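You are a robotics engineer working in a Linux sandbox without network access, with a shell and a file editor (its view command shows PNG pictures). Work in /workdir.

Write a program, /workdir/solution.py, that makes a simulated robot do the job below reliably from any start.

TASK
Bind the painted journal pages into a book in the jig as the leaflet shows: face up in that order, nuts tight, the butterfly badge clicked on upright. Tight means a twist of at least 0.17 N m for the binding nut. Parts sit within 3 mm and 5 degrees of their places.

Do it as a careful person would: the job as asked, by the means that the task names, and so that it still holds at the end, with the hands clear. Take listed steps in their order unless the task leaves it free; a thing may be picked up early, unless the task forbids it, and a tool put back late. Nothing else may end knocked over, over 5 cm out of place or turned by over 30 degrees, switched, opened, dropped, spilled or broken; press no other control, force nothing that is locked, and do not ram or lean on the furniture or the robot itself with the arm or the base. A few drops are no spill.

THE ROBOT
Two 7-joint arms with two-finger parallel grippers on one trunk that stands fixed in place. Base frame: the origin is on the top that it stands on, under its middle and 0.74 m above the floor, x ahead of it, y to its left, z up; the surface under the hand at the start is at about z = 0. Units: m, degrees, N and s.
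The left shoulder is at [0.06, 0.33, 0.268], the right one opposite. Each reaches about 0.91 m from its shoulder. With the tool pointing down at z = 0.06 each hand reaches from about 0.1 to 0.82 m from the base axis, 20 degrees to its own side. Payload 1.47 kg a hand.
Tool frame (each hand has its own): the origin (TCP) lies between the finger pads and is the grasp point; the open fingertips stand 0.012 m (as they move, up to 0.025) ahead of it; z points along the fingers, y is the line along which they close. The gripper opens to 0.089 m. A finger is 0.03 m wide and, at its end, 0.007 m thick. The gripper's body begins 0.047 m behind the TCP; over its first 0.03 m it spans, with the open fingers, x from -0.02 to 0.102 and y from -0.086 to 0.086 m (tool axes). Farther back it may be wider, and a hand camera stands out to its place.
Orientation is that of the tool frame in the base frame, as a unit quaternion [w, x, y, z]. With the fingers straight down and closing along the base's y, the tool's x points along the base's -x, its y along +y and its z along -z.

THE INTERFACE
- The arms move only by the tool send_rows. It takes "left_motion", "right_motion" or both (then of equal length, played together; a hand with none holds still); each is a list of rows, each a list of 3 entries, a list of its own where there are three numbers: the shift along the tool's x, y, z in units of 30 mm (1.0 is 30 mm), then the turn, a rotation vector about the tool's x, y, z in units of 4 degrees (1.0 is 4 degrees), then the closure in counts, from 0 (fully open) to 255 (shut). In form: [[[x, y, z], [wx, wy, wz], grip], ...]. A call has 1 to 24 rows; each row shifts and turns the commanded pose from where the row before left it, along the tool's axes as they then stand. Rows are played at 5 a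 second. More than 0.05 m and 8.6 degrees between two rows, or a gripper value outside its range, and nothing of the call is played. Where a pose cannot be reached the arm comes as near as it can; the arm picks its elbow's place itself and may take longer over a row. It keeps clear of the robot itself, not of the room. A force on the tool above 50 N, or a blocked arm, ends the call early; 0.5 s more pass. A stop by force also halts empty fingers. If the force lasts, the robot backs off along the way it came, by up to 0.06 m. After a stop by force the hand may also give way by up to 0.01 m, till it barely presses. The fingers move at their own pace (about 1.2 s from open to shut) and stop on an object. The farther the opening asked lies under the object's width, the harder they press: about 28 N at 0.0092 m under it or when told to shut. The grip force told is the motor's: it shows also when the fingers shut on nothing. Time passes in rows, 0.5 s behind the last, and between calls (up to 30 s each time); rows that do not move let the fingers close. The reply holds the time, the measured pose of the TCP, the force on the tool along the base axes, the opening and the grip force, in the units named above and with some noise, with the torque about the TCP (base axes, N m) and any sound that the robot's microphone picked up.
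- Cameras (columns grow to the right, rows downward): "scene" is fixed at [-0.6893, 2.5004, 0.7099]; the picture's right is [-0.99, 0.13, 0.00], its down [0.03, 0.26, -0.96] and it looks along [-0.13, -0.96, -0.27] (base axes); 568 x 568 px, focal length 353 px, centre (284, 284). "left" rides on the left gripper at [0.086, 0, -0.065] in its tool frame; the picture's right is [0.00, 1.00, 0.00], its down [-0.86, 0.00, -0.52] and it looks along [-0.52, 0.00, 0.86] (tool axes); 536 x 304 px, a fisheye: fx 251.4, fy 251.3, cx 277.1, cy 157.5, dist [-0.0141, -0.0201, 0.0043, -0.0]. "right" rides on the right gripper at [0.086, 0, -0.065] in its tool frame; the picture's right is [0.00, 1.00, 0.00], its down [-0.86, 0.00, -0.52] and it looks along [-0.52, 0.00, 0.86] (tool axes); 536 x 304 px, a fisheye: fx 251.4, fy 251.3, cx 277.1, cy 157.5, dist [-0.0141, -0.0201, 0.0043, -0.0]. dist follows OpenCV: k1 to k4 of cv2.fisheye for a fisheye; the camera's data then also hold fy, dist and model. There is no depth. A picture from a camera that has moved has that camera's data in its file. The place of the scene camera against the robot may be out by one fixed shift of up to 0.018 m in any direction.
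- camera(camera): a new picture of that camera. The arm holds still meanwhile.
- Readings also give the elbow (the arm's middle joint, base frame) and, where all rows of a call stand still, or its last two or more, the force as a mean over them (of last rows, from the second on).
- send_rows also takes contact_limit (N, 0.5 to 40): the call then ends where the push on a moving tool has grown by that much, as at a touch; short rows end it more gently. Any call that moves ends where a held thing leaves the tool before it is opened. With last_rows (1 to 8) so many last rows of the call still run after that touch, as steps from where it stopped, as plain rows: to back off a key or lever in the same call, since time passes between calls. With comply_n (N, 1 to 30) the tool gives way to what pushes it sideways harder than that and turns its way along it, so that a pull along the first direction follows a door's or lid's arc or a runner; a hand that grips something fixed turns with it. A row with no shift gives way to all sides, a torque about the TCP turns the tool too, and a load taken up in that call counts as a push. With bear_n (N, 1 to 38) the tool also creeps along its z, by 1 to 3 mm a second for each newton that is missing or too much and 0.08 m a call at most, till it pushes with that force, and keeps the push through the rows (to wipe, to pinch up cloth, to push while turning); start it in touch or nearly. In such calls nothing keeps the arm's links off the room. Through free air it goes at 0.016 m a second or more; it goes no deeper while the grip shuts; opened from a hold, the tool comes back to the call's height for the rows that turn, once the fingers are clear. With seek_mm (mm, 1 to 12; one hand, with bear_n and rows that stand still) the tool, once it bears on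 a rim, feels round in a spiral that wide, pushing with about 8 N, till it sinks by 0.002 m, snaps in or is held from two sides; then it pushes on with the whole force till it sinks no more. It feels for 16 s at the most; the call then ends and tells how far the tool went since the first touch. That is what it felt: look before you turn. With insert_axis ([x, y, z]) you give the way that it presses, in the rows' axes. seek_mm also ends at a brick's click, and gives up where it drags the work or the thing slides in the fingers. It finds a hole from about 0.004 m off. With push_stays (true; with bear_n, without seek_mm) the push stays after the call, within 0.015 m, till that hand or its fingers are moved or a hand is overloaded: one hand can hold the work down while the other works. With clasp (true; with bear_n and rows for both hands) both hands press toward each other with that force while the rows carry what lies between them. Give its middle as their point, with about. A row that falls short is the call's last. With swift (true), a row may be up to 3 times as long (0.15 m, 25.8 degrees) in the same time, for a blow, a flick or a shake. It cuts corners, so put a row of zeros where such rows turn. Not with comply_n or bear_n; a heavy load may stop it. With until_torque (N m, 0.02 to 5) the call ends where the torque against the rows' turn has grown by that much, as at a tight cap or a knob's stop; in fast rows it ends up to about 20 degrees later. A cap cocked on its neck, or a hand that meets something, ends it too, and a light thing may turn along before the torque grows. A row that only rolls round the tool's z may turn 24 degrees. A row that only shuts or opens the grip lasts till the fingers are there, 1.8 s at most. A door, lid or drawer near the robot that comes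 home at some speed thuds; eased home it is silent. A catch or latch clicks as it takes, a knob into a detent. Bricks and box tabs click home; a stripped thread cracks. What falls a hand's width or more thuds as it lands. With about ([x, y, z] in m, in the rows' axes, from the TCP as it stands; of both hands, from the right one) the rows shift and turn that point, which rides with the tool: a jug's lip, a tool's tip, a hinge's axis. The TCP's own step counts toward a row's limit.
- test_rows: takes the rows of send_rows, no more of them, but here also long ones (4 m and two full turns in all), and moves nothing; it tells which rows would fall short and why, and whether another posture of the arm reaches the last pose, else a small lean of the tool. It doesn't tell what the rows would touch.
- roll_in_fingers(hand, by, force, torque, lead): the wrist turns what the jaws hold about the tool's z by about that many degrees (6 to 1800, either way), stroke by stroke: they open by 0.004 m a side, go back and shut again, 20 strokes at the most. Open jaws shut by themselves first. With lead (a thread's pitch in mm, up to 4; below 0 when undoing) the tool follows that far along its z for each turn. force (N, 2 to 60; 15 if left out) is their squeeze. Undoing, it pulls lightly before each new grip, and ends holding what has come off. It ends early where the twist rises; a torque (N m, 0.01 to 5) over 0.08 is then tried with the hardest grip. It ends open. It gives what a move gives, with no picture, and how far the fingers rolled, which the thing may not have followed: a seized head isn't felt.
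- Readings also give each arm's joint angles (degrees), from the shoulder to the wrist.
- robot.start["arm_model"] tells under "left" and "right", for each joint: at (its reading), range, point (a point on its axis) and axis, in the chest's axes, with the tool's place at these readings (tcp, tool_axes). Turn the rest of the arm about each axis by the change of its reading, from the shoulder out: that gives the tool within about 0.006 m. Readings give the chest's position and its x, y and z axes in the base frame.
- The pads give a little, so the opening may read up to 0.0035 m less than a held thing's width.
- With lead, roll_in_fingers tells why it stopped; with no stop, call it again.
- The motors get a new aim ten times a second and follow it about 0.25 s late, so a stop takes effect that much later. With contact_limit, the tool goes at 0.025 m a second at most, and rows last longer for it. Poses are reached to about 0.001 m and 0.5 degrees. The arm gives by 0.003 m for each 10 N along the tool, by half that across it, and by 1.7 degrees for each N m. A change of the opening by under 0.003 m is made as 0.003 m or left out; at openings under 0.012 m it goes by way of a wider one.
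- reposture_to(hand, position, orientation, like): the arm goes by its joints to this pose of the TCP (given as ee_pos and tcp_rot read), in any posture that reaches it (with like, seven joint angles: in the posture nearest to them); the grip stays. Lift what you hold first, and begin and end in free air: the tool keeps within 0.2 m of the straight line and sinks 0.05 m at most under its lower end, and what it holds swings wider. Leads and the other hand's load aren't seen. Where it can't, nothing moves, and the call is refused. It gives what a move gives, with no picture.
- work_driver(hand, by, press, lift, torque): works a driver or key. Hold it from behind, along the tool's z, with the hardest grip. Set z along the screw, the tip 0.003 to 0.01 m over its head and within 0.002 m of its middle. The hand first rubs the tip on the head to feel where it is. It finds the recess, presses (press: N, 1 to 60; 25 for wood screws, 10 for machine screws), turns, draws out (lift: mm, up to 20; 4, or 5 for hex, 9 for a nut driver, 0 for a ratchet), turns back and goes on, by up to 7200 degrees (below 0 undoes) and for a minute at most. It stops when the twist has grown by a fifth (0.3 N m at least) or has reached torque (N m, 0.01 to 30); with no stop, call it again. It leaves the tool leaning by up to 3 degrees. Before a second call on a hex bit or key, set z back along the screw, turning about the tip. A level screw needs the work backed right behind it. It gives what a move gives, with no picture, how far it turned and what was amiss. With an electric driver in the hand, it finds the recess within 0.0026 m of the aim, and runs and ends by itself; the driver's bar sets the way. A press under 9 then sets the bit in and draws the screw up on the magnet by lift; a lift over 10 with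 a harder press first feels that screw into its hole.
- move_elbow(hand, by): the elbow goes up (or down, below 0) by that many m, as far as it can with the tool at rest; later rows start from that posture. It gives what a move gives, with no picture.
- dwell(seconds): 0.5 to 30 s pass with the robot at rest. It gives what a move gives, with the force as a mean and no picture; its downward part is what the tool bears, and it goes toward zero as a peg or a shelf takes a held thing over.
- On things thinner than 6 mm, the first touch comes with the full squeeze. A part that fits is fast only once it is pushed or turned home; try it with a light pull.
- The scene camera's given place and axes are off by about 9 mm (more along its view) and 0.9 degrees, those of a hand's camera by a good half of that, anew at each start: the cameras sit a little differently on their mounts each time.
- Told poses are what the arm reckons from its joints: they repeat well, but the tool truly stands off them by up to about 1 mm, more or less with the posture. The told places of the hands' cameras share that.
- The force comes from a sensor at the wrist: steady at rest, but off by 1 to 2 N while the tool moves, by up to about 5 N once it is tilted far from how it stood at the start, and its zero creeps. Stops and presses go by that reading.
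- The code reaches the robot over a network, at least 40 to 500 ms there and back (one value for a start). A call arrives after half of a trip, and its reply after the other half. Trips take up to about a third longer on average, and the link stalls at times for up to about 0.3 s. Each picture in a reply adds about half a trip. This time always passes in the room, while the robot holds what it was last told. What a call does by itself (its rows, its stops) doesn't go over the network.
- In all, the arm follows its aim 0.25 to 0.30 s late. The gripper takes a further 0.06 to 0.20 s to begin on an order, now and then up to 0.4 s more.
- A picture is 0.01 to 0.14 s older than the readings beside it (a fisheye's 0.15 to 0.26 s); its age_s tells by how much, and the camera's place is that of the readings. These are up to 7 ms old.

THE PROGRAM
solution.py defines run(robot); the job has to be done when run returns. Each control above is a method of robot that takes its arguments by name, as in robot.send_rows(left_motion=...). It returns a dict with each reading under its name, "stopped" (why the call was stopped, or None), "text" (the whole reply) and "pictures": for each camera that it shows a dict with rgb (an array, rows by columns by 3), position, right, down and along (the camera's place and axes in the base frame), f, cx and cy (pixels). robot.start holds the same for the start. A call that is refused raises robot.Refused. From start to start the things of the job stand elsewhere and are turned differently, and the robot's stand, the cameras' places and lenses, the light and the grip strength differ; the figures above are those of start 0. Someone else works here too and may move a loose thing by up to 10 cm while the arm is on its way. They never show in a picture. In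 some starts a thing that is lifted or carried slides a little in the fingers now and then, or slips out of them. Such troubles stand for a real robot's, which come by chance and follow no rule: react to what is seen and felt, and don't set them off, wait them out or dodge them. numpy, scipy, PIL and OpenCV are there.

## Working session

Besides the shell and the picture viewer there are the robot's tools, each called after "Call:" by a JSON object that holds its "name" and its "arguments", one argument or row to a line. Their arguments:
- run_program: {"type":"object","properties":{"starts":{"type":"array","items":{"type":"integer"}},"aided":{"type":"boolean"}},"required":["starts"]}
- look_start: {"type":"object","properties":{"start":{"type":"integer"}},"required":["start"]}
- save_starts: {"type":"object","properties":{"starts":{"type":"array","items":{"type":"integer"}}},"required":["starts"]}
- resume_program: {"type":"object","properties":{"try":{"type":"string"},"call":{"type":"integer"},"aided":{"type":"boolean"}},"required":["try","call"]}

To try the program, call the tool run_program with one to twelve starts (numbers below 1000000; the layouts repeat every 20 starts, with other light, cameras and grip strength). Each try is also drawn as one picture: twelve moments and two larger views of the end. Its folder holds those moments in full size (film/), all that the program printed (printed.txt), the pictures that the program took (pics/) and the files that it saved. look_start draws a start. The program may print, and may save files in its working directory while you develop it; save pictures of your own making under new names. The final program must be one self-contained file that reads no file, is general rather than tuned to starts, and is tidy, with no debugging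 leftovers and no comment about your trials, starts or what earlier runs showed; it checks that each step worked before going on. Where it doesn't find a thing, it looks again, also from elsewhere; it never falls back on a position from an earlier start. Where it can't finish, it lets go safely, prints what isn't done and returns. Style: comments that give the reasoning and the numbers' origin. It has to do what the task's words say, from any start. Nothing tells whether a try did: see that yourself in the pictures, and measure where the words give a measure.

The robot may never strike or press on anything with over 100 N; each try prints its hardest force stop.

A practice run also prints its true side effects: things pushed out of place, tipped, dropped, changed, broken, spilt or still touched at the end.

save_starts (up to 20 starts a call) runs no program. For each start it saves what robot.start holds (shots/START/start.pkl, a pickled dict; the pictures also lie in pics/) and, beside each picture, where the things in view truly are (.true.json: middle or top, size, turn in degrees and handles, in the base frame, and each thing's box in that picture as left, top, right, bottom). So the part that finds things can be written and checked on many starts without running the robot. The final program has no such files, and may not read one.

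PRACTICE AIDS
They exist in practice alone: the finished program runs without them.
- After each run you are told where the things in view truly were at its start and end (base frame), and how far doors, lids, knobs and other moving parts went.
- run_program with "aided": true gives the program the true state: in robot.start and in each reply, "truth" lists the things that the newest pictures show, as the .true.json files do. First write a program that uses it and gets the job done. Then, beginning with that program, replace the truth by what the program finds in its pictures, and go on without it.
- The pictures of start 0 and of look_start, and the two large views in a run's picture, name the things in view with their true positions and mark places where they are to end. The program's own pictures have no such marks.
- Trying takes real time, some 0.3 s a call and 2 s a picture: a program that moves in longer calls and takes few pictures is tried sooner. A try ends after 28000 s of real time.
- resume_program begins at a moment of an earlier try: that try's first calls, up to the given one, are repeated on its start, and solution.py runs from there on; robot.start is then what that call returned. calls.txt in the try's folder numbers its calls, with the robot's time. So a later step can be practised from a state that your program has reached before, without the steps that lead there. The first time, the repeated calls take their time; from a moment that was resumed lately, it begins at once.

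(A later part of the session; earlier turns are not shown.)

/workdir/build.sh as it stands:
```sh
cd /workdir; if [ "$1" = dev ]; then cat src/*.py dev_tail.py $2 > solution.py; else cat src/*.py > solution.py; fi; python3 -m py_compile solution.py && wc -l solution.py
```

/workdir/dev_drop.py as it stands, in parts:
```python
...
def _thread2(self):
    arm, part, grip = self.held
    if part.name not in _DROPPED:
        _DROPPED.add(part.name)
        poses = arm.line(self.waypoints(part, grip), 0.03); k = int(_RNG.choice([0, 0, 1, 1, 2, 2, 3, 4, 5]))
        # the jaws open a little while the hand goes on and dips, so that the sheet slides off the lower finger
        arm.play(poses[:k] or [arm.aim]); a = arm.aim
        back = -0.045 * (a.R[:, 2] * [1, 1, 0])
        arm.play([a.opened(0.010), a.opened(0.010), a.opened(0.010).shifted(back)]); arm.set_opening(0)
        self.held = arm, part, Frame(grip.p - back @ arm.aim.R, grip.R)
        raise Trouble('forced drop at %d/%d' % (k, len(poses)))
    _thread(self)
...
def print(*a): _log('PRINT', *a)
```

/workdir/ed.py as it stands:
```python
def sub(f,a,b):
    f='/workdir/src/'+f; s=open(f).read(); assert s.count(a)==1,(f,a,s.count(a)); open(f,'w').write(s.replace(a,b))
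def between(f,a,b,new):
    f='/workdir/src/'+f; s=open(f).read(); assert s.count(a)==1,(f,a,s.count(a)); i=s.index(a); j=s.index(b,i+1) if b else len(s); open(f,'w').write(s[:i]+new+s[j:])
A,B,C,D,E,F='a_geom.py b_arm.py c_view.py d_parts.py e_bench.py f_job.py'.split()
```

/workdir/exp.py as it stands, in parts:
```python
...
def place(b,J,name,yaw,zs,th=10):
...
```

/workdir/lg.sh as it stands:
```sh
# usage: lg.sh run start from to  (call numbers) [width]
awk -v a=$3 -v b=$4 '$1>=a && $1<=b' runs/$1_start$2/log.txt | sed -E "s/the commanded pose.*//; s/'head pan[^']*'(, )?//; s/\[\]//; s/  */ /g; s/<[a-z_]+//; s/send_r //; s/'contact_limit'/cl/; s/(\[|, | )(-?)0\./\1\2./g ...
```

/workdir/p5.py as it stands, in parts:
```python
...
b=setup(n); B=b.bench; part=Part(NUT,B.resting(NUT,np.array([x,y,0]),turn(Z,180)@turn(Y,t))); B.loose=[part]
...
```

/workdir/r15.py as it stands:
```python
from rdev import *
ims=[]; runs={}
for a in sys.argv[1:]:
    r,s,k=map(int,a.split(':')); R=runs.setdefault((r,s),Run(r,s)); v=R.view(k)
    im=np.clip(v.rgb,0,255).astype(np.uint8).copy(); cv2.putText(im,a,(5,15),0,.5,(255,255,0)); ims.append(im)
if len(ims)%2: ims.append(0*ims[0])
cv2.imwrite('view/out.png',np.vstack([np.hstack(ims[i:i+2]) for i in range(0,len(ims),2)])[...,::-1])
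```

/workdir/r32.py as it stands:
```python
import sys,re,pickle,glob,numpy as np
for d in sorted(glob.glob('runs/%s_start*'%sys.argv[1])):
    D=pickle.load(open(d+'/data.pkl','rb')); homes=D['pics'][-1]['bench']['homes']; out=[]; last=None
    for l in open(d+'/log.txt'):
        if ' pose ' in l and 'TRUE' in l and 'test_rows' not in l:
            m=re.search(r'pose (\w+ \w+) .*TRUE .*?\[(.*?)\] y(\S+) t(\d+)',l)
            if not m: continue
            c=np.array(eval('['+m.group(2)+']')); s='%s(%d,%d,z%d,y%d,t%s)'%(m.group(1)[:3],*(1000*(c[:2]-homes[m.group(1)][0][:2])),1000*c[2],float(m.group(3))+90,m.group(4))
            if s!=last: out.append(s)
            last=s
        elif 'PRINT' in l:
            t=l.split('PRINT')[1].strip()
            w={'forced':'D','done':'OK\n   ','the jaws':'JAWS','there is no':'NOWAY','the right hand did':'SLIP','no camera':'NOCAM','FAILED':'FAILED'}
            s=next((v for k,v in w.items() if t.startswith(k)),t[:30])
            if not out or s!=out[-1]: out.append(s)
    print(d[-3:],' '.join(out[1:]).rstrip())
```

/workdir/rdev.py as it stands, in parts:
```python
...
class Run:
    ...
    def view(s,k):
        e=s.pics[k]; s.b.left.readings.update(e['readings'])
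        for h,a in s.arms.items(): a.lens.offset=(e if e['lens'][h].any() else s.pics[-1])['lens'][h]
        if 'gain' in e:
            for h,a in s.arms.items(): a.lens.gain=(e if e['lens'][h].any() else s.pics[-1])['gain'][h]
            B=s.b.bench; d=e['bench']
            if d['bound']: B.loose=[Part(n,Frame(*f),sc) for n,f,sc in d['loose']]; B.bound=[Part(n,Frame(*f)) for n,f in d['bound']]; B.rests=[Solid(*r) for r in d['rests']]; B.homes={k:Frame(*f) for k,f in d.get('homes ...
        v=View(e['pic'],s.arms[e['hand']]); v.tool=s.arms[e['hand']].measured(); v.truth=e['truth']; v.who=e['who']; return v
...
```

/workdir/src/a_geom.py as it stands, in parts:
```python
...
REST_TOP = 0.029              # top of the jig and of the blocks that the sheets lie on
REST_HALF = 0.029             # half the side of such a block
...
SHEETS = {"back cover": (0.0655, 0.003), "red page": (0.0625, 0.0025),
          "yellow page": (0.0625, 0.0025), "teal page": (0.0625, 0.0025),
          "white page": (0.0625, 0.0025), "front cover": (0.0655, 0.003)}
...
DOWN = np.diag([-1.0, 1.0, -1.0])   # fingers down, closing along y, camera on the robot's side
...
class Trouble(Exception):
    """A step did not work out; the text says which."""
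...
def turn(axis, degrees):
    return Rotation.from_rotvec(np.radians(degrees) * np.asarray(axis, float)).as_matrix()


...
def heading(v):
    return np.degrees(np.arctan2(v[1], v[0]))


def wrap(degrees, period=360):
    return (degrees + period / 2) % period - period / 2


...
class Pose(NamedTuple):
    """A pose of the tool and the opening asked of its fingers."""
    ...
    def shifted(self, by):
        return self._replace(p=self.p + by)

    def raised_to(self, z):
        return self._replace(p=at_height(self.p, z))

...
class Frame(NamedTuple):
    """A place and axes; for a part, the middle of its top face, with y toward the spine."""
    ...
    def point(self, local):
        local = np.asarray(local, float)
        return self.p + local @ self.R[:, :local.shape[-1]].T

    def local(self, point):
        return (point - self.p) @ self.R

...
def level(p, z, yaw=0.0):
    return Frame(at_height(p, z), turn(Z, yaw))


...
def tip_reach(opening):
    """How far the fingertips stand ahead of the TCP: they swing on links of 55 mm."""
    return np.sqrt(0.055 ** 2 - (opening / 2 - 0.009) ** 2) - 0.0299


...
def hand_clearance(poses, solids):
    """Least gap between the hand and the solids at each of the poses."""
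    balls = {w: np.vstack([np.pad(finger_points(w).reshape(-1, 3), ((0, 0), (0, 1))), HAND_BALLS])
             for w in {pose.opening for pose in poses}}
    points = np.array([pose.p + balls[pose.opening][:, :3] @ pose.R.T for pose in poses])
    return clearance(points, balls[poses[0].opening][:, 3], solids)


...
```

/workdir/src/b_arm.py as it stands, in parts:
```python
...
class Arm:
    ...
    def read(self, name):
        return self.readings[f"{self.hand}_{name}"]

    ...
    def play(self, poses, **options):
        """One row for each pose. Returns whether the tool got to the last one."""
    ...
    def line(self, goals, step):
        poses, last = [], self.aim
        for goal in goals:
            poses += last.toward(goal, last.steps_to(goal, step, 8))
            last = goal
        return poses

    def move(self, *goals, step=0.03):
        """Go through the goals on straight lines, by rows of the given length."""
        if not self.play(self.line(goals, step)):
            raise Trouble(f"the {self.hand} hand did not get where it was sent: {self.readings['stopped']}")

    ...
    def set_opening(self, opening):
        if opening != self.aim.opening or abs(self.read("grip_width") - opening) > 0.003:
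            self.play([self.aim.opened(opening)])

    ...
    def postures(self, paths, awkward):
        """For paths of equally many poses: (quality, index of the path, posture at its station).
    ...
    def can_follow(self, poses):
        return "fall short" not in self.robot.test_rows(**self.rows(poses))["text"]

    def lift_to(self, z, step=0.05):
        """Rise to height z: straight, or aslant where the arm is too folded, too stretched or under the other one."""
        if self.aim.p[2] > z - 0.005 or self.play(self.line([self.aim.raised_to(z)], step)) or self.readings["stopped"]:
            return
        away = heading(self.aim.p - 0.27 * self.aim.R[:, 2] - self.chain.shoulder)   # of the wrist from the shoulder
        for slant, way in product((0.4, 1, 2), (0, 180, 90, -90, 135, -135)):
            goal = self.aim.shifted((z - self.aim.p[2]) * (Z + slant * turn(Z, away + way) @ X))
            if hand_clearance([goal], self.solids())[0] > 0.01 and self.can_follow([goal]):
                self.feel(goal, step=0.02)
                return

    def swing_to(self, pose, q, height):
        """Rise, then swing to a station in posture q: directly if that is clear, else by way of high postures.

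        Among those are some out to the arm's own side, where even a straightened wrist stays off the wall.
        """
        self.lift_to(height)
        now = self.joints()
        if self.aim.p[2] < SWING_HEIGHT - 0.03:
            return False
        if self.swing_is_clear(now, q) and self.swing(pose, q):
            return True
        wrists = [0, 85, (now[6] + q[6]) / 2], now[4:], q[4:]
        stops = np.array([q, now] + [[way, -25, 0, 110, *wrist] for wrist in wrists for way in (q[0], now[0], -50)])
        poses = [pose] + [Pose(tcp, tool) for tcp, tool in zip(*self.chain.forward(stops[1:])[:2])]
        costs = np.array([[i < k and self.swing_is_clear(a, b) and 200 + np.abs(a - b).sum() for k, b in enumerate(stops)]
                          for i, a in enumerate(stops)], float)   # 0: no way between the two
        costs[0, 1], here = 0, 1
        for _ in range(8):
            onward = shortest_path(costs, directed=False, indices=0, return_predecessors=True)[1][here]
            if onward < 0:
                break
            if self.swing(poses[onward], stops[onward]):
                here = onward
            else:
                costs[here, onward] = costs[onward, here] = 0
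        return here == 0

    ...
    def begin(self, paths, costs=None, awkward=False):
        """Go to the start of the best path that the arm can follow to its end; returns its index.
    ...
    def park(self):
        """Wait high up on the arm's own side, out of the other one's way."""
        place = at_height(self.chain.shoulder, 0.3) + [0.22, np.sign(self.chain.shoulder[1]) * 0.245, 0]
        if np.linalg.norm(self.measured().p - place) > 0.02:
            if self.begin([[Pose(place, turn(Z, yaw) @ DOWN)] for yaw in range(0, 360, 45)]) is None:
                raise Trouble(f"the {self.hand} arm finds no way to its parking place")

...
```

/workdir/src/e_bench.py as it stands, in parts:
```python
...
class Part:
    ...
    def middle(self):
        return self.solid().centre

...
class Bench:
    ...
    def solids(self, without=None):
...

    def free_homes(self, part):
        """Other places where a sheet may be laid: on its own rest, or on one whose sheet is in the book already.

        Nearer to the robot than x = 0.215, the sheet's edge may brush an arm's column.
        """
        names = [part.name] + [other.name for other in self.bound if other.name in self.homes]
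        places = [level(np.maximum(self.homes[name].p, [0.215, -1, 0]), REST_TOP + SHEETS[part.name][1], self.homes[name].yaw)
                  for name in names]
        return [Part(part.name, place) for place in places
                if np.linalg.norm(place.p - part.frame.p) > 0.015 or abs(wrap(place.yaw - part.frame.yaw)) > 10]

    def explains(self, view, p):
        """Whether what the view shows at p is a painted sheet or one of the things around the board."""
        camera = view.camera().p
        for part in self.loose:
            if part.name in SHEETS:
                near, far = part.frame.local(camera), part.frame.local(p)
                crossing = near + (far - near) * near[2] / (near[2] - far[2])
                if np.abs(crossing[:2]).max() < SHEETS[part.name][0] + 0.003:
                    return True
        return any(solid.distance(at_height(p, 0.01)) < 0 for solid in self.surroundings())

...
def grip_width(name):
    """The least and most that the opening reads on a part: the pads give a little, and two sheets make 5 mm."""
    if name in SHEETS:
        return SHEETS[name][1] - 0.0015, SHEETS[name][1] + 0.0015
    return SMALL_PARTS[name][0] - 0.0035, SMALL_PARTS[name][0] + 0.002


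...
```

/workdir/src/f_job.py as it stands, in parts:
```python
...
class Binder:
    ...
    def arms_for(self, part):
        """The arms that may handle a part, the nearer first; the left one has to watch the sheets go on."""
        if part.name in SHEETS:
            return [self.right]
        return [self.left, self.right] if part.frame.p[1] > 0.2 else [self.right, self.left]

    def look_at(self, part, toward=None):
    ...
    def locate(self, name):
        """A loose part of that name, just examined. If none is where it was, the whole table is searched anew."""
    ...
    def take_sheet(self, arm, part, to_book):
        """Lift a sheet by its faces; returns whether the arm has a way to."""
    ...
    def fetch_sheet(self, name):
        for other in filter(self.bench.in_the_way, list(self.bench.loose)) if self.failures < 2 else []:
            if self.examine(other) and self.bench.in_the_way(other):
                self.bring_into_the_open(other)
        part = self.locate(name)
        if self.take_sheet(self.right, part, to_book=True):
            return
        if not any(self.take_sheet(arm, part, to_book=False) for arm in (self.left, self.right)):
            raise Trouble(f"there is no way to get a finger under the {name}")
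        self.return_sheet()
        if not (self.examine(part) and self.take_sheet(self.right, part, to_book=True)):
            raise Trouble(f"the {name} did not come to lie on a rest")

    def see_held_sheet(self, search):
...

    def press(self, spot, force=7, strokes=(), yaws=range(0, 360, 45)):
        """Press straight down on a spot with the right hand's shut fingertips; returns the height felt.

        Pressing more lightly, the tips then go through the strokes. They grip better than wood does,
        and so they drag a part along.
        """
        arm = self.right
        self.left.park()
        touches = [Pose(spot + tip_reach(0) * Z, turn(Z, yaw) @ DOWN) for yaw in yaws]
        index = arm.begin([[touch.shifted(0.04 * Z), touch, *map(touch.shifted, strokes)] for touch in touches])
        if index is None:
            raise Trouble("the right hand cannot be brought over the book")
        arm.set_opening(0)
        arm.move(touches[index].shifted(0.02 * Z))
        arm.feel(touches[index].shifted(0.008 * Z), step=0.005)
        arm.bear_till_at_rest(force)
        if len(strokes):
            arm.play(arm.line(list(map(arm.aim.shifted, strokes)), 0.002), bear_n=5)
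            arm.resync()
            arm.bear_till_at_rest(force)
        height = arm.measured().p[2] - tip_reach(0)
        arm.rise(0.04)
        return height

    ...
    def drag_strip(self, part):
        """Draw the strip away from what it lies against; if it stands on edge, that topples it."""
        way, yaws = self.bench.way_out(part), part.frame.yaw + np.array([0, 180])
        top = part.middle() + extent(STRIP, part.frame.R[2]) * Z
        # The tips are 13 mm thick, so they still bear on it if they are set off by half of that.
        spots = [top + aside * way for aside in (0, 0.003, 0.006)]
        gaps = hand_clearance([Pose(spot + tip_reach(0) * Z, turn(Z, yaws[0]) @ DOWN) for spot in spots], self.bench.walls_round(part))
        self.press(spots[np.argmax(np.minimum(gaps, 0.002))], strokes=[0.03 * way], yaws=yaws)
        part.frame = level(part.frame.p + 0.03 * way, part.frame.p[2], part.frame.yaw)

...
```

```bash
cd /workdir && cat > e1.py <<'E'
from ed import *
between(B,'    def lift_to(','    def swing_to(','''    def lift_to(self, z, step=0.05):
        """Rise to height z. An arm that is too folded, too stretched or under the other one goes aslant, or aside first."""
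        if self.aim.p[2] > z - 0.005 or self.play(self.line([self.aim.raised_to(z)], step)) or self.readings["stopped"]:
            return
        away = heading(self.aim.p - 0.27 * self.aim.R[:, 2] - self.chain.shoulder)   # of the wrist from the shoulder
        for aside, first_height, way in product((0.03, 0.07, 0.15), (z, self.aim.p[2]), (0, 180, 90, -90, 135, -135)):
            goal = self.aim.shifted(aside * turn(Z, away + way) @ X)
            goals = [goal.raised_to(first_height), goal.raised_to(z)]
            if hand_clearance(goals, self.solids()).min() > 0.01 and self.can_follow(goals):
                self.play(self.line(goals, 0.02), contact_limit=5)
                return

''')
sub(F,'''        """The arms that may handle a part, the nearer first; the left one has to watch the sheets go on."""
        if part.name in SHEETS:
            return [self.right]
        return [self.left, self.right] if part.frame.p[1] > 0.2 else [self.right, self.left]
''','''        """The arms, the better one for a part first. The left one has to watch the sheets go on."""
        return [self.left, self.right] if part.frame.p[1] > 0.2 and part.name not in SHEETS else [self.right, self.left]
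''')
sub(F,'''        part = self.locate(name)
        if self.take_sheet(self.right, part, to_book=True):
''','''        part = self.locate(name)
        for _ in range(2):
            slide = self.bench.slide_to_rest(part)
            if slide:
                self.press(slide[0], strokes=slide[1:], arms=self.arms_for(part))
                part.frame = level(part.frame.p + slide[1], slide[0][2], part.frame.yaw)
                part = self.locate(name)
        if self.take_sheet(self.right, part, to_book=True):
''')
between(F,'    def press(','        arm.set_opening(0)\n        arm.move(touches','''    def press(self, spot, force=7, strokes=(), yaws=range(0, 360, 45), arms=None):
        """Press straight down on a spot with shut fingertips, as a rule the right ones; returns the height felt.

        Pressing more lightly, the tips then go through the strokes. They grip better than wood does,
        and so they drag a part along.
        """
        touches = [Pose(spot + tip_reach(0) * Z, turn(Z, yaw) @ DOWN) for yaw in yaws]
        for arm in arms or [self.right]:
            arm.other.park()
            index = arm.begin([[touch.shifted(0.04 * Z), touch, *map(touch.shifted, strokes)] for touch in touches])
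            if index is not None:
                break
        else:
            raise Trouble("no hand can be brought to where it is to press")
''')
sub(F,"strokes=[0.03 * way], yaws=yaws)","strokes=[0.03 * way], yaws=yaws, arms=self.arms_for(part))")
between(E,'    def free_homes(','    def explains(','''    def free_rests(self, part):
        """Where a sheet would lie on its own rest, or on one whose sheet is in the book already."""
        names = [part.name] + [other.name for other in self.bound if other.name in self.homes]
        return [level(self.homes[name].p, REST_TOP + SHEETS[part.name][1], self.homes[name].yaw) for name in names if name in self.homes]

    def free_homes(self, part):
        """Other places to lay a sheet. Nearer to the robot than x = 0.215, its edge may brush an arm's column."""
        places = [Frame(np.maximum(rest.p, [0.215, -1, 0]), rest.R) for rest in self.free_rests(part)]
        return [Part(part.name, place) for place in places
                if np.linalg.norm(place.p - part.frame.p) > 0.015 or abs(wrap(place.yaw - part.frame.yaw)) > 10]

    def slide_to_rest(self, part):
        """For a fallen sheet that still covers some of a rest: the spot to press it down on that, and the stroke
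        that draws it toward the middle. None if it is there already or there is no such spot.
        """
        inner = REST_HALF - 0.006   # the tips are to stay over the block, and 8 mm within the sheet
        grid = np.array(list(product(np.linspace(-inner, inner, 13), repeat=2)))
        slides = []
        for rest in self.free_rests(part):
            way = -rest.local(part.frame.p)[:2]
            for spot in grid[np.abs(part.frame.local(rest.point(grid))[:, :2]).max(1) < SHEETS[part.name][0] - 0.008]:
                stroke = np.clip(spot + way, -inner, inner) - spot
                slides.append((np.linalg.norm(way - stroke) + 0.1 * np.linalg.norm(spot + stroke / 2), rest.point(spot), rest.R[:, :2] @ stroke))
        best = min(slides, key=lambda slide: slide[0], default=None)
        return best[1:] if best and np.linalg.norm(best[2]) > 0.012 else None

''')
E
python3 e1.py; sh lg.sh 037 238 345 362 200 | grep -v "repost\|look_at r"; python3 r15.py $(grep -n "camera" runs/037_start238/log.txt | awk '$2>335 && $2<372 {print "37:238:" substr($NF,2)}' | head -4)
```

```text
 347 676.0 take_sheet<> r [.2796 -.5749 .3008] w .0888 F [-.2 .2 -.1] 
 350 689.5 take_sheet<> l [.2651 .0866 .1246] w .0888 F [-.2 -1.8 -.4] 
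 352 690.8 check_still_there camera left #47
 352 690.8 fit check_still_there [.2771 .1645 .0285] y-0.7 tilt14.8 sh0.89 | TRUE teal p [.278 .165 .027] y-91.0 t15 z[.009 .045]
 353 693.9 take_sheet<> l [.2649 .0868 .0741] w .0275 F [-.2 -1.6 -.6] 
 354 696.2 take_sheet<> l {cl: 5} [.2723 .106 .0459] w .0275 F [-.2 -1.5 -.5] 
 355 697.6 take_sheet<> l [.2603 .1182 .0958] w .0281 F [-.1 -2.6 -.6] 
 356 699.3 take_sheet<> l [.2603 .1176 .0965] w .0041 F [.4 -2.8 1.4] 
 357 700.8 withdraw l [.2602 .1179 .0956] w .0281 F [-.1 -2.4 -.7] 
 358 706.5 withdraw l [.2646 .087 .1243] w .0281 F [-.4 -1.5 -.5] 
 358 706.5 PRINT the jaws did not shut on the teal page alone
 359 707.8 look_at l [.2651 .0873 .1992] w .0281 F [-.3 -1.5 -.5] 
 362 712.5 look_at l [.2799 .5752 .2999] w .0281 F [.2 .1 .0] 
```

View /workdir/view/out.png

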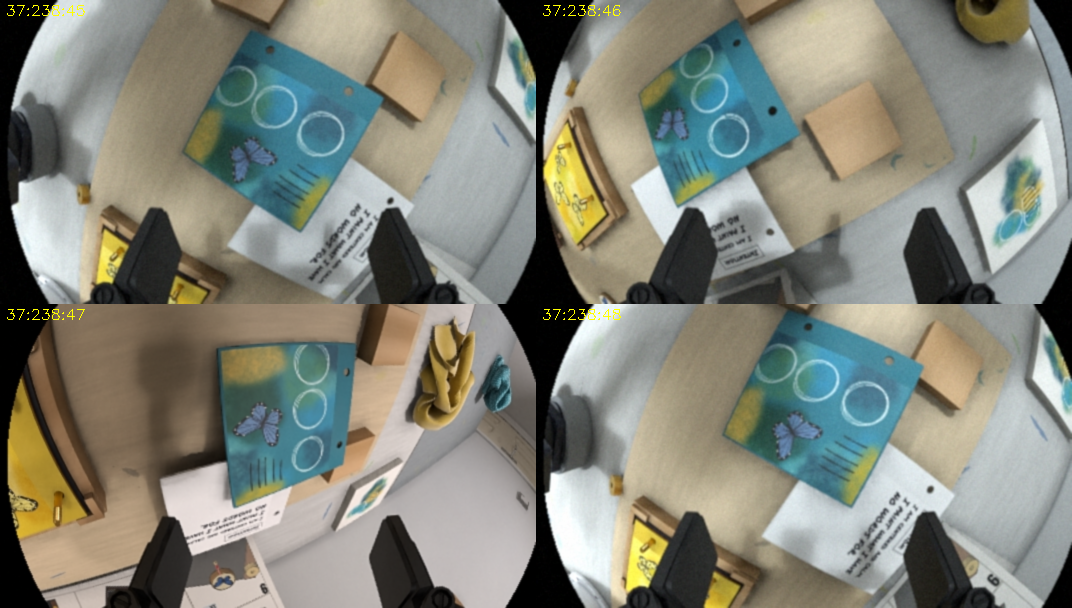

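```bash
cd /workdir && for f in runs/03[1237]_*/log.txt; do grep -B3 "jaws did not shut on the .* alone" $f | grep "take_sheet" | sed -E 's/.* w ([0-9.]+) F.*/\1/' | tr '\n' ' '; done; echo; grep -h "take_sheet" runs/03[1237]_*/log.txt | grep -E " w 0.00[0-9]*" | sed -E 's/.* w ([0-9.]+) F.*/\1/' | sort | uniq -c | tr '\n' ' '
```

```text
0.0 0.0281 0.0281 0.0 0.0248 0.0248 0.0 0.0201 0.0201 0.0 0.028 0.028 0.0 0.0281 0.0281 0.0 0.0281 0.0281 0.0041 0.026 0.026 0.004 0.026 0.026 0.004 0.026 0.026 0.026 0.026 0.026 0.0041 0.026 0.026 0.0041 0.0281 0.0281 0.0 0.0248 0.0248 0.0 0.0281 0.0281 0.0 0.026 0.026 0.004 0.0281 0.0281 0.0 0.03 0.03 0.026 0.026 0.026 0.0 0.0281 0.0281 0.0 0.02 0.02 0.0041 0.0281 0.0281 0.0041 0.0289 0.0289 0.0051 0.0267 0.0267 0.0041 0.0281 0.0281 
     15 0.0022      70 0.0023     244 0.0024      89 0.0025      12 0.0026      47 0.0027      47 0.0028      45 0.0029       5 0.003      11 0.0031      15 0.0032       4 0.0033       3 0.0035       8 0.0036       1 0.0037       1 0.0039       4 0.004       6 0.0041       1 0.0051       1 0.0053 
```

```bash
cd /workdir && cat > e1.py <<'E'
from ed import *
sub(E,'''"""The least and most that the opening reads on a part: the pads give a little, and two sheets make 5 mm."""''','''"""The least and most that the opening reads on a part. The pads give a little; a sheet that lies askew
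    between them reads up to 1.6 mm more, and two sheets 2.5 mm more."""''')
sub(E,"SHEETS[name][1] - 0.0015, SHEETS[name][1] + 0.0015","SHEETS[name][1] - 0.0015, SHEETS[name][1] + 0.002")
E
python3 e1.py; sh build.sh dev dev_drop.py; cat > r33.py <<'E'
import sys; sys.argv=['x']
exec(open('rdev.py').read())
R=Run(37,231); k=len(R.pics)-1; v=R.view(k); b=R.b
p=[p for p in b.bench.loose if 'yel' in p.name][0]; print(p.frame.p, b.bench.slide_to_rest(p))
for p in b.bench.loose:
    if p.name in SHEETS: print(p.name,b.bench.slide_to_rest(p))
E
python3 r33.py
```

```text
2254 solution.py
[0.3932 0.2035 0.0315] (array([0.4009, 0.2423, 0.0315]), array([0.0157, 0.0454, 0.    ]))
yellow page (array([0.4009, 0.2423, 0.0315]), array([0.0157, 0.0454, 0.    ]))
teal page None
white page None
front cover None
```

Call:
{"name": "run_program", "arguments": {
  "starts": [231,237,229,222,238,226,240,245],
  "aided": true
}}

```text
start 231: the program ran to its end; ended at 968 s after 609 calls; force stops 0; side effects: none; picture: runs/039_start231/film.png
truly, at the start (base frame, m): red painted page middle [0.253, -0.405, 0.03], turned -86.0 degrees; yellow butterfly page middle [0.409, 0.265, 0.03], turned -93.0 degrees; teal painted page middle [0.253, 0.265, 0.03], turned -88.0 degrees; white intention page middle [0.409, 0.11, 0.03], turned -95.0 degrees; front cover middle [0.409, -0.405, 0.033], turned -87.0 degrees; spine strip middle [0.266, -0.24, 0.022], turned -90.0 degrees; binding nut middle [0.193, -0.038, 0.015], turned 95.0 degrees; binding nut middle [0.192, -0.127, 0.015], turned 96.0 degrees; butterfly badge middle [0.421, -0.054, 0.015], turned -57.0 degrees; back cover middle [0.286, -0.07, 0.044], turned -90.0 degrees; binding board middle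 [0.331, -0.07, 0.018], turned -90.0 degrees; small blue canvas middle [0.591, -0.58, 0.009], turned -86.0 degrees; binding leaflet middle [0.6, -0.078, 0.133], turned -89.0 degrees
truly, at the end (base frame, m): red painted page middle [0.286, -0.07, 0.033], turned -90.0 degrees; yellow butterfly page middle [0.286, -0.07, 0.036], turned -90.0 degrees; teal painted page middle [0.286, -0.07, 0.038], turned -90.0 degrees; front cover middle [0.286, -0.07, 0.045], turned -90.0 degrees; spine strip middle [0.266, -0.24, 0.022], turned -90.0 degrees; binding nut middle [0.193, -0.038, 0.015], turned 95.0 degrees; binding nut middle [0.192, -0.127, 0.015], turned 96.0 degrees; butterfly badge middle [0.421, -0.054, 0.015], turned -57.0 degrees; back cover middle [0.286, -0.07, 0.044], turned -90.0 degrees; binding board middle [0.331, -0.07, 0.018], turned -90.0 degrees; binding leaflet middle [0.6, -0.078, 0.133], turned -89.0 degrees; pan holder middle [0.396, -0.07, -0.235], turned -90.0 degrees; watercolour board middle [0.431, -0.07, -0.244], turned -90.0 degrees; yellow brush cloth middle [0.311, 0.477, 0.021], its own corners [[0.232, 0.393, 0.004], [0.316, 0.458, 0.001], [0.359, 0.563, 0.001], [0.201, 0.465, 0.001]], 23% lying open

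start 237: the program ran to its end; ended at 1278 s after 659 calls; force stops 0; side effects: none; picture: runs/039_start237/film.png
truly, at the start (base frame, m): red painted page middle [0.253, -0.305, 0.03], turned -86.0 degrees; yellow butterfly page middle [0.409, 0.365, 0.03], turned -93.0 degrees; teal painted page middle [0.253, 0.365, 0.03], turned -88.0 degrees; white intention page middle [0.409, 0.21, 0.03], turned -95.0 degrees; front cover middle [0.409, -0.305, 0.033], turned -87.0 degrees; spine strip middle [0.266, -0.14, 0.022], turned -90.0 degrees; binding nut middle [0.184, 0.098, 0.015], turned 64.0 degrees; binding nut middle [0.289, 0.181, 0.015], turned -15.0 degrees; butterfly badge middle [0.413, 0.011, 0.015], turned 55.0 degrees; binding leaflet middle [0.598, 0.03, 0.133], turned -90.0 degrees; back cover middle [0.286, 0.03, 0.044], turned -90.0 degrees; binding board middle [0.331, 0.03, 0.018], turned -90.0 degrees; small blue canvas middle [0.591, -0.48, 0.009], turned -86.0 degrees
truly, at the end (base frame, m): red painted page middle [0.286, 0.03, 0.033], turned -90.0 degrees; yellow butterfly page middle [0.286, 0.03, 0.036], turned -90.0 degrees; teal painted page middle [0.287, 0.03, 0.038], turned -90.0 degrees; front cover middle [0.286, 0.03, 0.045], turned -90.0 degrees; spine strip middle [0.266, -0.14, 0.022], turned -90.0 degrees; binding nut middle [0.184, 0.098, 0.015], turned 64.0 degrees; binding nut middle [0.289, 0.181, 0.015], turned -15.0 degrees; butterfly badge middle [0.413, 0.011, 0.015], turned 55.0 degrees; back cover middle [0.286, 0.03, 0.044], turned -90.0 degrees; binding board middle [0.331, 0.03, 0.018], turned -90.0 degrees; binding leaflet middle [0.598, 0.03, 0.133], turned -90.0 degrees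; yellow brush cloth middle [0.311, 0.577, 0.021], its own corners [[0.232, 0.493, 0.004], [0.315, 0.558, 0.001], [0.359, 0.663, 0.001], [0.201, 0.565, 0.001]], 23% lying open

start 229: the program ran to its end; ended at 800 s after 411 calls; force stops 0; side effects: none; picture: runs/039_start229/film.png
truly, at the start (base frame, m): red painted page middle [0.203, -0.405, 0.03], turned -86.0 degrees; yellow butterfly page middle [0.359, 0.265, 0.03], turned -93.0 degrees; teal painted page middle [0.203, 0.265, 0.03], turned -88.0 degrees; white intention page middle [0.359, 0.11, 0.03], turned -95.0 degrees; front cover middle [0.359, -0.405, 0.033], turned -87.0 degrees; spine strip middle [0.216, -0.24, 0.022], turned -90.0 degrees; binding nut middle [0.234, 0.078, 0.015], turned 41.0 degrees; butterfly badge middle [0.336, -0.197, 0.015], turned -119.0 degrees; binding leaflet middle [0.548, -0.07, 0.133], turned -90.0 degrees; binding board middle [0.281, -0.07, 0.018], turned -90.0 degrees; back cover middle [0.236, -0.07, 0.044], turned -90.0 degrees; small blue canvas middle [0.541, -0.58, 0.009], turned -86.0 degrees
truly, at the end (base frame, m): red painted page middle [0.236, -0.071, 0.033], turned -90.0 degrees; yellow butterfly page middle [0.236, -0.071, 0.036], turned -90.0 degrees; teal painted page middle [0.242, 0.207, 0.032], turned -88.0 degrees; white intention page middle [0.359, 0.11, 0.03], turned -95.0 degrees; front cover middle [0.36, -0.404, 0.033], turned -86.0 degrees; spine strip middle [0.216, -0.24, 0.022], turned -90.0 degrees; binding nut middle [0.036, 0.146, 0.006], turned 134.0 degrees; binding nut middle [0.234, 0.078, 0.015], turned 41.0 degrees; butterfly badge middle [0.336, -0.197, 0.015], turned -119.0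 degrees; yellow brush cloth middle [0.261, 0.477, 0.021], its own corners [[0.182, 0.393, 0.004], [0.266, 0.458, 0.001], [0.309, 0.563, 0.001], [0.151, 0.465, 0.001]], 23% lying open; small blue canvas middle [0.541, -0.58, 0.009], turned -86.0 degrees; small green canvas middle [0.541, 0.42, 0.009], turned -176.0 degrees
failed lay the teal page on the posts

start 222: the program ran to its end; ended at 419 s after 207 calls; force stops 0; side effects: none; picture: runs/039_start222/film.png
truly, at the start (base frame, m): red painted page middle [0.253, -0.355, 0.03], turned -86.0 degrees; yellow butterfly page middle [0.409, 0.315, 0.03], turned -93.0 degrees; teal painted page middle [0.253, 0.315, 0.03], turned -88.0 degrees; white intention page middle [0.409, 0.16, 0.03], turned -95.0 degrees; front cover middle [0.409, -0.355, 0.033], turned -87.0 degrees; spine strip middle [0.266, -0.19, 0.022], turned -90.0 degrees; binding nut middle [0.161, 0.112, 0.006], turned 108.0 degrees; binding nut middle [0.277, -0.138, 0.015], turned 68.0 degrees; butterfly badge middle [0.412, -0.127, 0.015], turned 84.0 degrees; back cover middle [0.286, -0.02, 0.044], turned -90.0 degrees; binding leaflet middle [0.598, -0.02, 0.133], turned -90.0 degrees; binding board middle [0.331, -0.02, 0.018], turned -90.0 degrees; small blue canvas middle [0.591, -0.53, 0.009], turned -86.0 degrees
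truly, at the end (base frame, m): red painted page middle [0.321, -0.286, 0.03], turned -88.0 degrees; yellow butterfly page middle [0.409, 0.315, 0.03], turned -93.0 degrees; teal painted page middle [0.253, 0.315, 0.03], turned -88.0 degrees; white intention page middle [0.409, 0.16, 0.03], turned -95.0 degrees; front cover middle [0.41, -0.354, 0.033], turned -86.0 degrees; spine strip middle [0.266, -0.19, 0.022], turned -90.0 degrees; binding nut middle [0.161, 0.112, 0.006], turned 108.0 degrees; binding nut middle [0.397, -0.221, 0.015], turned 68.0 degrees; butterfly badge middle [0.412, -0.127, 0.015], turned 84.0 degrees; yellow brush cloth middle [0.311, 0.527, 0.021], its own corners [[0.232, 0.443, 0.004], [0.316, 0.508, 0.001], [0.359, 0.613, 0.001], [0.201, 0.515, 0.001]], 23% lying open; small blue canvas middle [0.591, -0.53, 0.009], turned -86.0 degrees; small green canvas middle [0.591, 0.47, 0.009], turned -176.0 degrees
failed lay the red page on the posts

start 238: the program ran to its end; ended at 1092 s after 581 calls; force stops 0; side effects: none; picture: runs/039_start238/film.png
truly, at the start (base frame, m): red painted page middle [0.203, -0.405, 0.03], turned -86.0 degrees; yellow butterfly page middle [0.359, 0.265, 0.03], turned -93.0 degrees; teal painted page middle [0.203, 0.265, 0.03], turned -88.0 degrees; white intention page middle [0.359, 0.11, 0.03], turned -95.0 degrees; front cover middle [0.359, -0.405, 0.033], turned -87.0 degrees; spine strip middle [0.216, -0.24, 0.022], turned -90.0 degrees; binding nut middle [0.118, -0.01, 0.011], turned -101.0 degrees; binding nut middle [0.176, -0.167, 0.015], turned 167.0 degrees; butterfly badge middle [0.407, -0.212, 0.015], turned -9.0 degrees; back cover middle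 [0.236, -0.07, 0.044], turned -90.0 degrees; binding leaflet middle [0.548, -0.07, 0.133], turned -90.0 degrees; binding board middle [0.281, -0.07, 0.018], turned -90.0 degrees; small blue canvas middle [0.541, -0.58, 0.009], turned -86.0 degrees
truly, at the end (base frame, m): red painted page middle [0.237, -0.07, 0.033], turned -90.0 degrees; yellow butterfly page middle [0.237, -0.07, 0.036], turned -90.0 degrees; teal painted page middle [0.236, -0.071, 0.038], turned -90.0 degrees; front cover middle [0.237, -0.07, 0.045], turned -90.0 degrees; spine strip middle [0.216, -0.24, 0.022], turned -90.0 degrees; binding nut middle [0.118, -0.01, 0.011], turned -101.0 degrees; binding nut middle [0.176, -0.167, 0.015], turned 168.0 degrees; butterfly badge middle [0.407, -0.212, 0.015], turned -9.0 degrees; back cover middle [0.236, -0.07, 0.044], turned -90.0 degrees; binding board middle [0.281, -0.07, 0.018], turned -90.0 degrees; binding leaflet middle [0.548, -0.07, 0.133], turned -90.0 degrees; yellow brush cloth middle [0.261, 0.477, 0.021], its own corners [[0.182, 0.393, 0.004], [0.266, 0.458, 0.001], [0.309, 0.563, 0.001], [0.151, 0.465, 0.001]], 23% lying open

start 226: the program ran to its end; ended at 1067 s after 633 calls; force stops 0; side effects: none; picture: runs/039_start226/film.png
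truly, at the start (base frame, m): red painted page middle [0.253, -0.455, 0.03], turned -86.0 degrees; yellow butterfly page middle [0.409, 0.215, 0.03], turned -93.0 degrees; teal painted page middle [0.253, 0.215, 0.03], turned -88.0 degrees; white intention page middle [0.409, 0.06, 0.03], turned -95.0 degrees; front cover middle [0.409, -0.455, 0.033], turned -87.0 degrees; spine strip middle [0.266, -0.29, 0.022], turned -90.0 degrees; binding nut middle [0.134, -0.08, 0.006], turned -128.0 degrees; binding nut middle [0.166, 0.216, 0.01], turned 20.0 degrees; butterfly badge middle [0.409, -0.218, 0.015], turned -51.0 degrees; back cover middle [0.286, -0.12, 0.044], turned -90.0 degrees; binding board middle [0.331, -0.12, 0.018], turned -90.0 degrees; small blue canvas middle [0.591, -0.63, 0.009], turned -86.0 degrees; binding leaflet middle [0.602, -0.104, 0.133], turned -90.0 degrees
truly, at the end (base frame, m): red painted page middle [0.287, -0.121, 0.033], turned -90.0 degrees; yellow butterfly page middle [0.287, -0.12, 0.036], turned -90.0 degrees; teal painted page middle [0.286, -0.12, 0.038], turned -90.0 degrees; front cover middle [0.286, -0.12, 0.045], turned -90.0 degrees; spine strip middle [0.266, -0.29, 0.022], turned -90.0 degrees; binding nut middle [0.134, -0.08, 0.006], turned -128.0 degrees; binding nut middle [0.165, 0.216, 0.01], turned 19.0 degrees; butterfly badge middle [0.409, -0.218, 0.015], turned -51.0 degrees; back cover middle [0.286, -0.12, 0.044], turned -90.0 degrees; binding board middle [0.331, -0.12, 0.018], turned -90.0 degrees; binding leaflet middle [0.602, -0.104, 0.133], turned -90.0 degrees; yellow brush cloth middle [0.311, 0.427, 0.021], its own corners [[0.232, 0.343, 0.004], [0.316, 0.408, 0.001], [0.359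, 0.513, 0.001], [0.201, 0.415, 0.001]], 23% lying open

start 240: the program ran to its end; ended at 818 s after 543 calls; force stops 0; side effects: none; picture: runs/039_start240/film.png
truly, at the start (base frame, m): red painted page middle [0.253, -0.405, 0.03], turned -86.0 degrees; yellow butterfly page middle [0.409, 0.265, 0.03], turned -93.0 degrees; teal painted page middle [0.253, 0.265, 0.03], turned -88.0 degrees; white intention page middle [0.409, 0.11, 0.03], turned -95.0 degrees; front cover middle [0.409, -0.405, 0.033], turned -87.0 degrees; spine strip middle [0.266, -0.24, 0.022], turned -90.0 degrees; binding nut middle [0.219, 0.174, 0.015], turned -76.0 degrees; binding nut middle [0.273, 0.188, 0.015], turned -111.0 degrees; butterfly badge middle [0.395, 0.022, 0.015], turned -145.0 degrees; back cover middle [0.286, -0.07, 0.044], turned -90.0 degrees; binding leaflet middle [0.598, -0.07, 0.133], turned -90.0 degrees; binding board middle [0.331, -0.07, 0.018], turned -90.0 degrees
truly, at the end (base frame, m): red painted page middle [0.287, -0.069, 0.033], turned -90.0 degrees; yellow butterfly page middle [0.287, -0.07, 0.036], turned -90.0 degrees; teal painted page middle [0.287, -0.07, 0.038], turned -90.0 degrees; front cover middle [0.286, -0.069, 0.045], turned -90.0 degrees; spine strip middle [0.266, -0.24, 0.022], turned -90.0 degrees; binding nut middle [0.219, 0.174, 0.015], turned -76.0 degrees; binding nut middle [0.273, 0.188, 0.015], turned -111.0 degrees; butterfly badge middle [0.395, 0.022, 0.015], turned -145.0 degrees; back cover middle [0.287, -0.07, 0.044], turned -90.0 degrees; binding board middle [0.331, -0.07, 0.018], turned -90.0 degrees; binding leaflet middle [0.598, -0.07, 0.133], turned -90.0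 degrees; yellow brush cloth middle [0.311, 0.477, 0.021], its own corners [[0.232, 0.393, 0.004], [0.315, 0.458, 0.001], [0.359, 0.563, 0.001], [0.201, 0.465, 0.001]], 23% lying open

start 245: the program ran to its end; ended at 383 s after 191 calls; force stops 0; side effects: none; picture: runs/039_start245/film.png
truly, at the start (base frame, m): red painted page middle [0.203, -0.355, 0.03], turned -86.0 degrees; yellow butterfly page middle [0.359, 0.315, 0.03], turned -93.0 degrees; teal painted page middle [0.203, 0.315, 0.03], turned -88.0 degrees; white intention page middle [0.359, 0.16, 0.03], turned -95.0 degrees; front cover middle [0.359, -0.355, 0.033], turned -87.0 degrees; spine strip middle [0.216, -0.19, 0.022], turned -90.0 degrees; binding nut middle [0.14, 0.131, 0.015], turned 73.0 degrees; binding nut middle [0.235, 0.074, 0.015], turned 38.0 degrees; butterfly badge middle [0.384, -0.07, 0.015], turned -57.0 degrees; back cover middle [0.236, -0.02, 0.044], turned -90.0 degrees; binding leaflet middle [0.548, -0.02, 0.133], turned -90.0 degrees; binding board middle [0.281, -0.02, 0.018], turned -90.0 degrees; small blue canvas middle [0.541, -0.53, 0.009], turned -86.0 degrees
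truly, at the end (base frame, m): red painted page middle [0.279, -0.304, 0.033], turned -93.0 degrees; yellow butterfly page middle [0.359, 0.315, 0.03], turned -93.0 degrees; teal painted page middle [0.203, 0.315, 0.03], turned -88.0 degrees; white intention page middle [0.359, 0.16, 0.03], turned -95.0 degrees; front cover middle [0.359, -0.355, 0.033], turned -87.0 degrees; spine strip middle [0.216, -0.19, 0.022], turned -90.0 degrees; binding nut middle [0.14, 0.131, 0.015], turned 73.0 degrees; binding nut middle [0.235, 0.074, 0.015], turned 38.0 degrees; butterfly badge middle [0.384, -0.07, 0.015], turned -56.0 degrees; yellow brush cloth middle [0.261, 0.527, 0.021], its own corners [[0.182, 0.443, 0.004], [0.266, 0.508, 0.001], [0.309, 0.613, 0.001], [0.151, 0.515, 0.001]], 23% lying open; small blue canvas middle [0.541, -0.53, 0.009], turned -86.0 degrees; small green canvas middle [0.541, 0.47, 0.009], turned -176.0 degrees
failed lay the red page on the posts
```

```bash
cd /workdir; python3 r32.py 039
```

```text
222 D red(68,71,z30,y2,t13) no hand can be brought to wher FAILED
226 D red(49,45,z32,y3,t2) red(7,0,z30,y3,t0) OK
    SLIP yel(3,5,z30,y-1,t0) D OK
    D tea(32,-50,z32,y2,t1) tea(6,-9,z30,y3,t0) OK
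    D whi(-66,-57,z36,y7,t5) whi(-16,-15,z30,y6,t0) OK
    D fro(-5,9,z33,y-14,t0) OK
229 D red(92,87,z27,y0,t14) OK
    D yel(-30,-100,z33,y-4,t0) OK
    D tea(38,-58,z32,y2,t1) no hand can be brought to wher FAILED
231 D red(15,9,z30,y1,t0) OK
    D yel(-17,-60,z32,y0,t1) yel(-3,-22,z30,y-1,t0) SLIP yel(-39,-100,z33,y-15,t0) OK
    tea(0,9,z30,y7,t0) D tea(63,-82,z32,y5,t1) OK
    D whi(-50,4,z26,y21,t12) whi(-5,3,z30,y22,t0) OK
    D fro(0,12,z33,y0,t0) OK
237 D red(0,16,z30,y-4,t0) OK
    D yel(-26,-62,z32,y0,t2) yel(-1,-21,z30,y-1,t0) OK
    D tea(-1,12,z30,y-4,t0) tea(155,8,z30,y-2,t0) OK
    whi(10,4,z30,y-4,t0) D whi(-46,-14,z28,y12,t7) the left camera does not make  OK
    D fro(-2,6,z33,y-1,t0) OK
238 D red(89,80,z28,y-4,t15) OK
    D yel(-34,-106,z33,y-2,t0) yel(-140,-657,z30,y4,t0) OK
    D tea(74,-102,z27,y0,t15) OK
    D whi(-41,0,z27,y11,t13) OK
    D fro(-13,33,z31,y3,t16) OK
240 D red(82,88,z26,y4,t14) OK
    D yel(-32,-105,z33,y-2,t0) OK
    D tea(60,-105,z28,y-4,t7) OK
    D whi(-22,5,z30,y6,t0) OK
    D fro(-34,75,z24,y1,t10) fro(-2,32,z32,y3,t17) OK
245 D red(76,51,z33,y-3,t2) no hand can be brought to wher FAILED
```

```bash
cd /workdir && sh lg.sh 039 222 138 152 220; cat > r33.py <<'E'
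import sys; sys.argv=['x']
exec(open('rdev.py').read())
for s,n in ((222,'red'),(245,'red'),(229,'tea')):
    R=Run(39,s); k=len(R.pics)-1; v=R.view(k); b=R.b
    p=[p for p in b.bench.loose if n in p.name][0]; sl=b.bench.slide_to_rest(p); print(p.frame.p, sl)
    park={'left':[-44,-29,-3,132,-1,77,-137],'right':[-44,-30,-3,132,-2,77,-136]}
    for arm in (b.right,b.left):
        arm.readings[arm.other.hand+'_joint angles']=park[arm.other.hand]
        for lean in (0,10,20,30):
            out=heading(sl[0]-arm.chain.shoulder)
            touches=[Pose(sl[0],turn(turn(Z,out)@Y,-lean)@turn(Z,yaw)@DOWN) for yaw in range(0,360,45)]
            touches=[t.shifted(-tip_reach(0)*t.R[:,2]) for t in touches]
            r=arm.postures([[t.shifted(.04*Z),t,t.shifted(sl[1])] for t in touches],False)
            print(s,arm.hand,lean,len(r),[(round(q,2),int(i),j.round()) for q,i,j in r[:1]])
E
python3 r33.py
```

```text
 138 232.6 look_at r [.3208 -.3214 .2] w .0888 F [.1 .3 .2] 
 139 234.4 look_at repost r [.3308 -.3973 .1999] w .0888 F [.2 -.1 .2] [33 -28 -45 139 -11 81 -152] 
 141 235.6 look_at r [.3299 -.3977 .1413] w .0888 F [.3 -.2 .2] 
 143 236.7 look_at camera right #22
 143 236.7 pose red page [ .3211 -.2866 .0307] y3.2 tilt14.2 | TRUE red pa [.321 -.286 .03] y-88.0 t13 z[.009 .05]
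 144 259.1 press r [.3303 -.3971 .2009] w .0888 F [.5 -.4 .4] 
 145 261.5 press repost r [.2797 -.5756 .3004] w .0888 F [.1 .2 .5] [-44 -29 -3 132 -2 77 -137] 
 147 262.5 press r [.2798 -.5753 .3001] w .0888 F [.1 .3 .4] 
 147 262.5 PRINT no hand can be brought to where it is to press
 148 265.0 look_at repost r [.3501 -.3377 .1995] w .0888 F [.3 .1 .0] [-11 -23 -2 143 15 74 -138] 
 150 266.9 look_at r [.3504 -.3367 .1412] w .0888 F [.2 -.1 .2] 
 152 268.1 look_at camera right #23
 152 268.1 fit examine [ .3241 -.2908 .0315] y2.8 tilt0.0 sh0.29 | TRUE red pa [.321 -.286 .03] y-88.0 t13 z[.009 .05]
[ 0.3243 -0.2909  0.0315] (array([ 0.2747, -0.333 ,  0.0315]), array([-0.0439, -0.048 ,  0.    ]))
222 right 0 0 []
222 right 10 0 []
222 right 20 0 []
222 right 30 0 []
222 left 0 0 []
222 left 10 0 []
222 left 20 0 []
222 left 30 0 []
[ 0.2802 -0.3036  0.0315] (array([ 0.2248, -0.335 ,  0.0315]), array([-0.044 , -0.0443,  0.    ]))
245 right 0 0 []
245 right 10 0 []
245 right 20 0 []
245 right 30 0 []
245 left 0 0 []
245 left 10 0 []
245 left 20 0 []
245 left 30 0 []
[0.2438 0.2075 0.0315] (array([0.2232, 0.2433, 0.0315]), array([-0.0401,  0.0442,  0.    ]))
229 right 0 0 []
229 right 10 0 []
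229 right 20 0 []
229 right 30 73 [(np.float64(0.3), 1, array([  70.,    8.,    4.,  125.,   -2.,   17., -150.]))]
229 left 0 0 []
229 left 10 0 []
229 left 20 0 []
229 left 30 0 []
```

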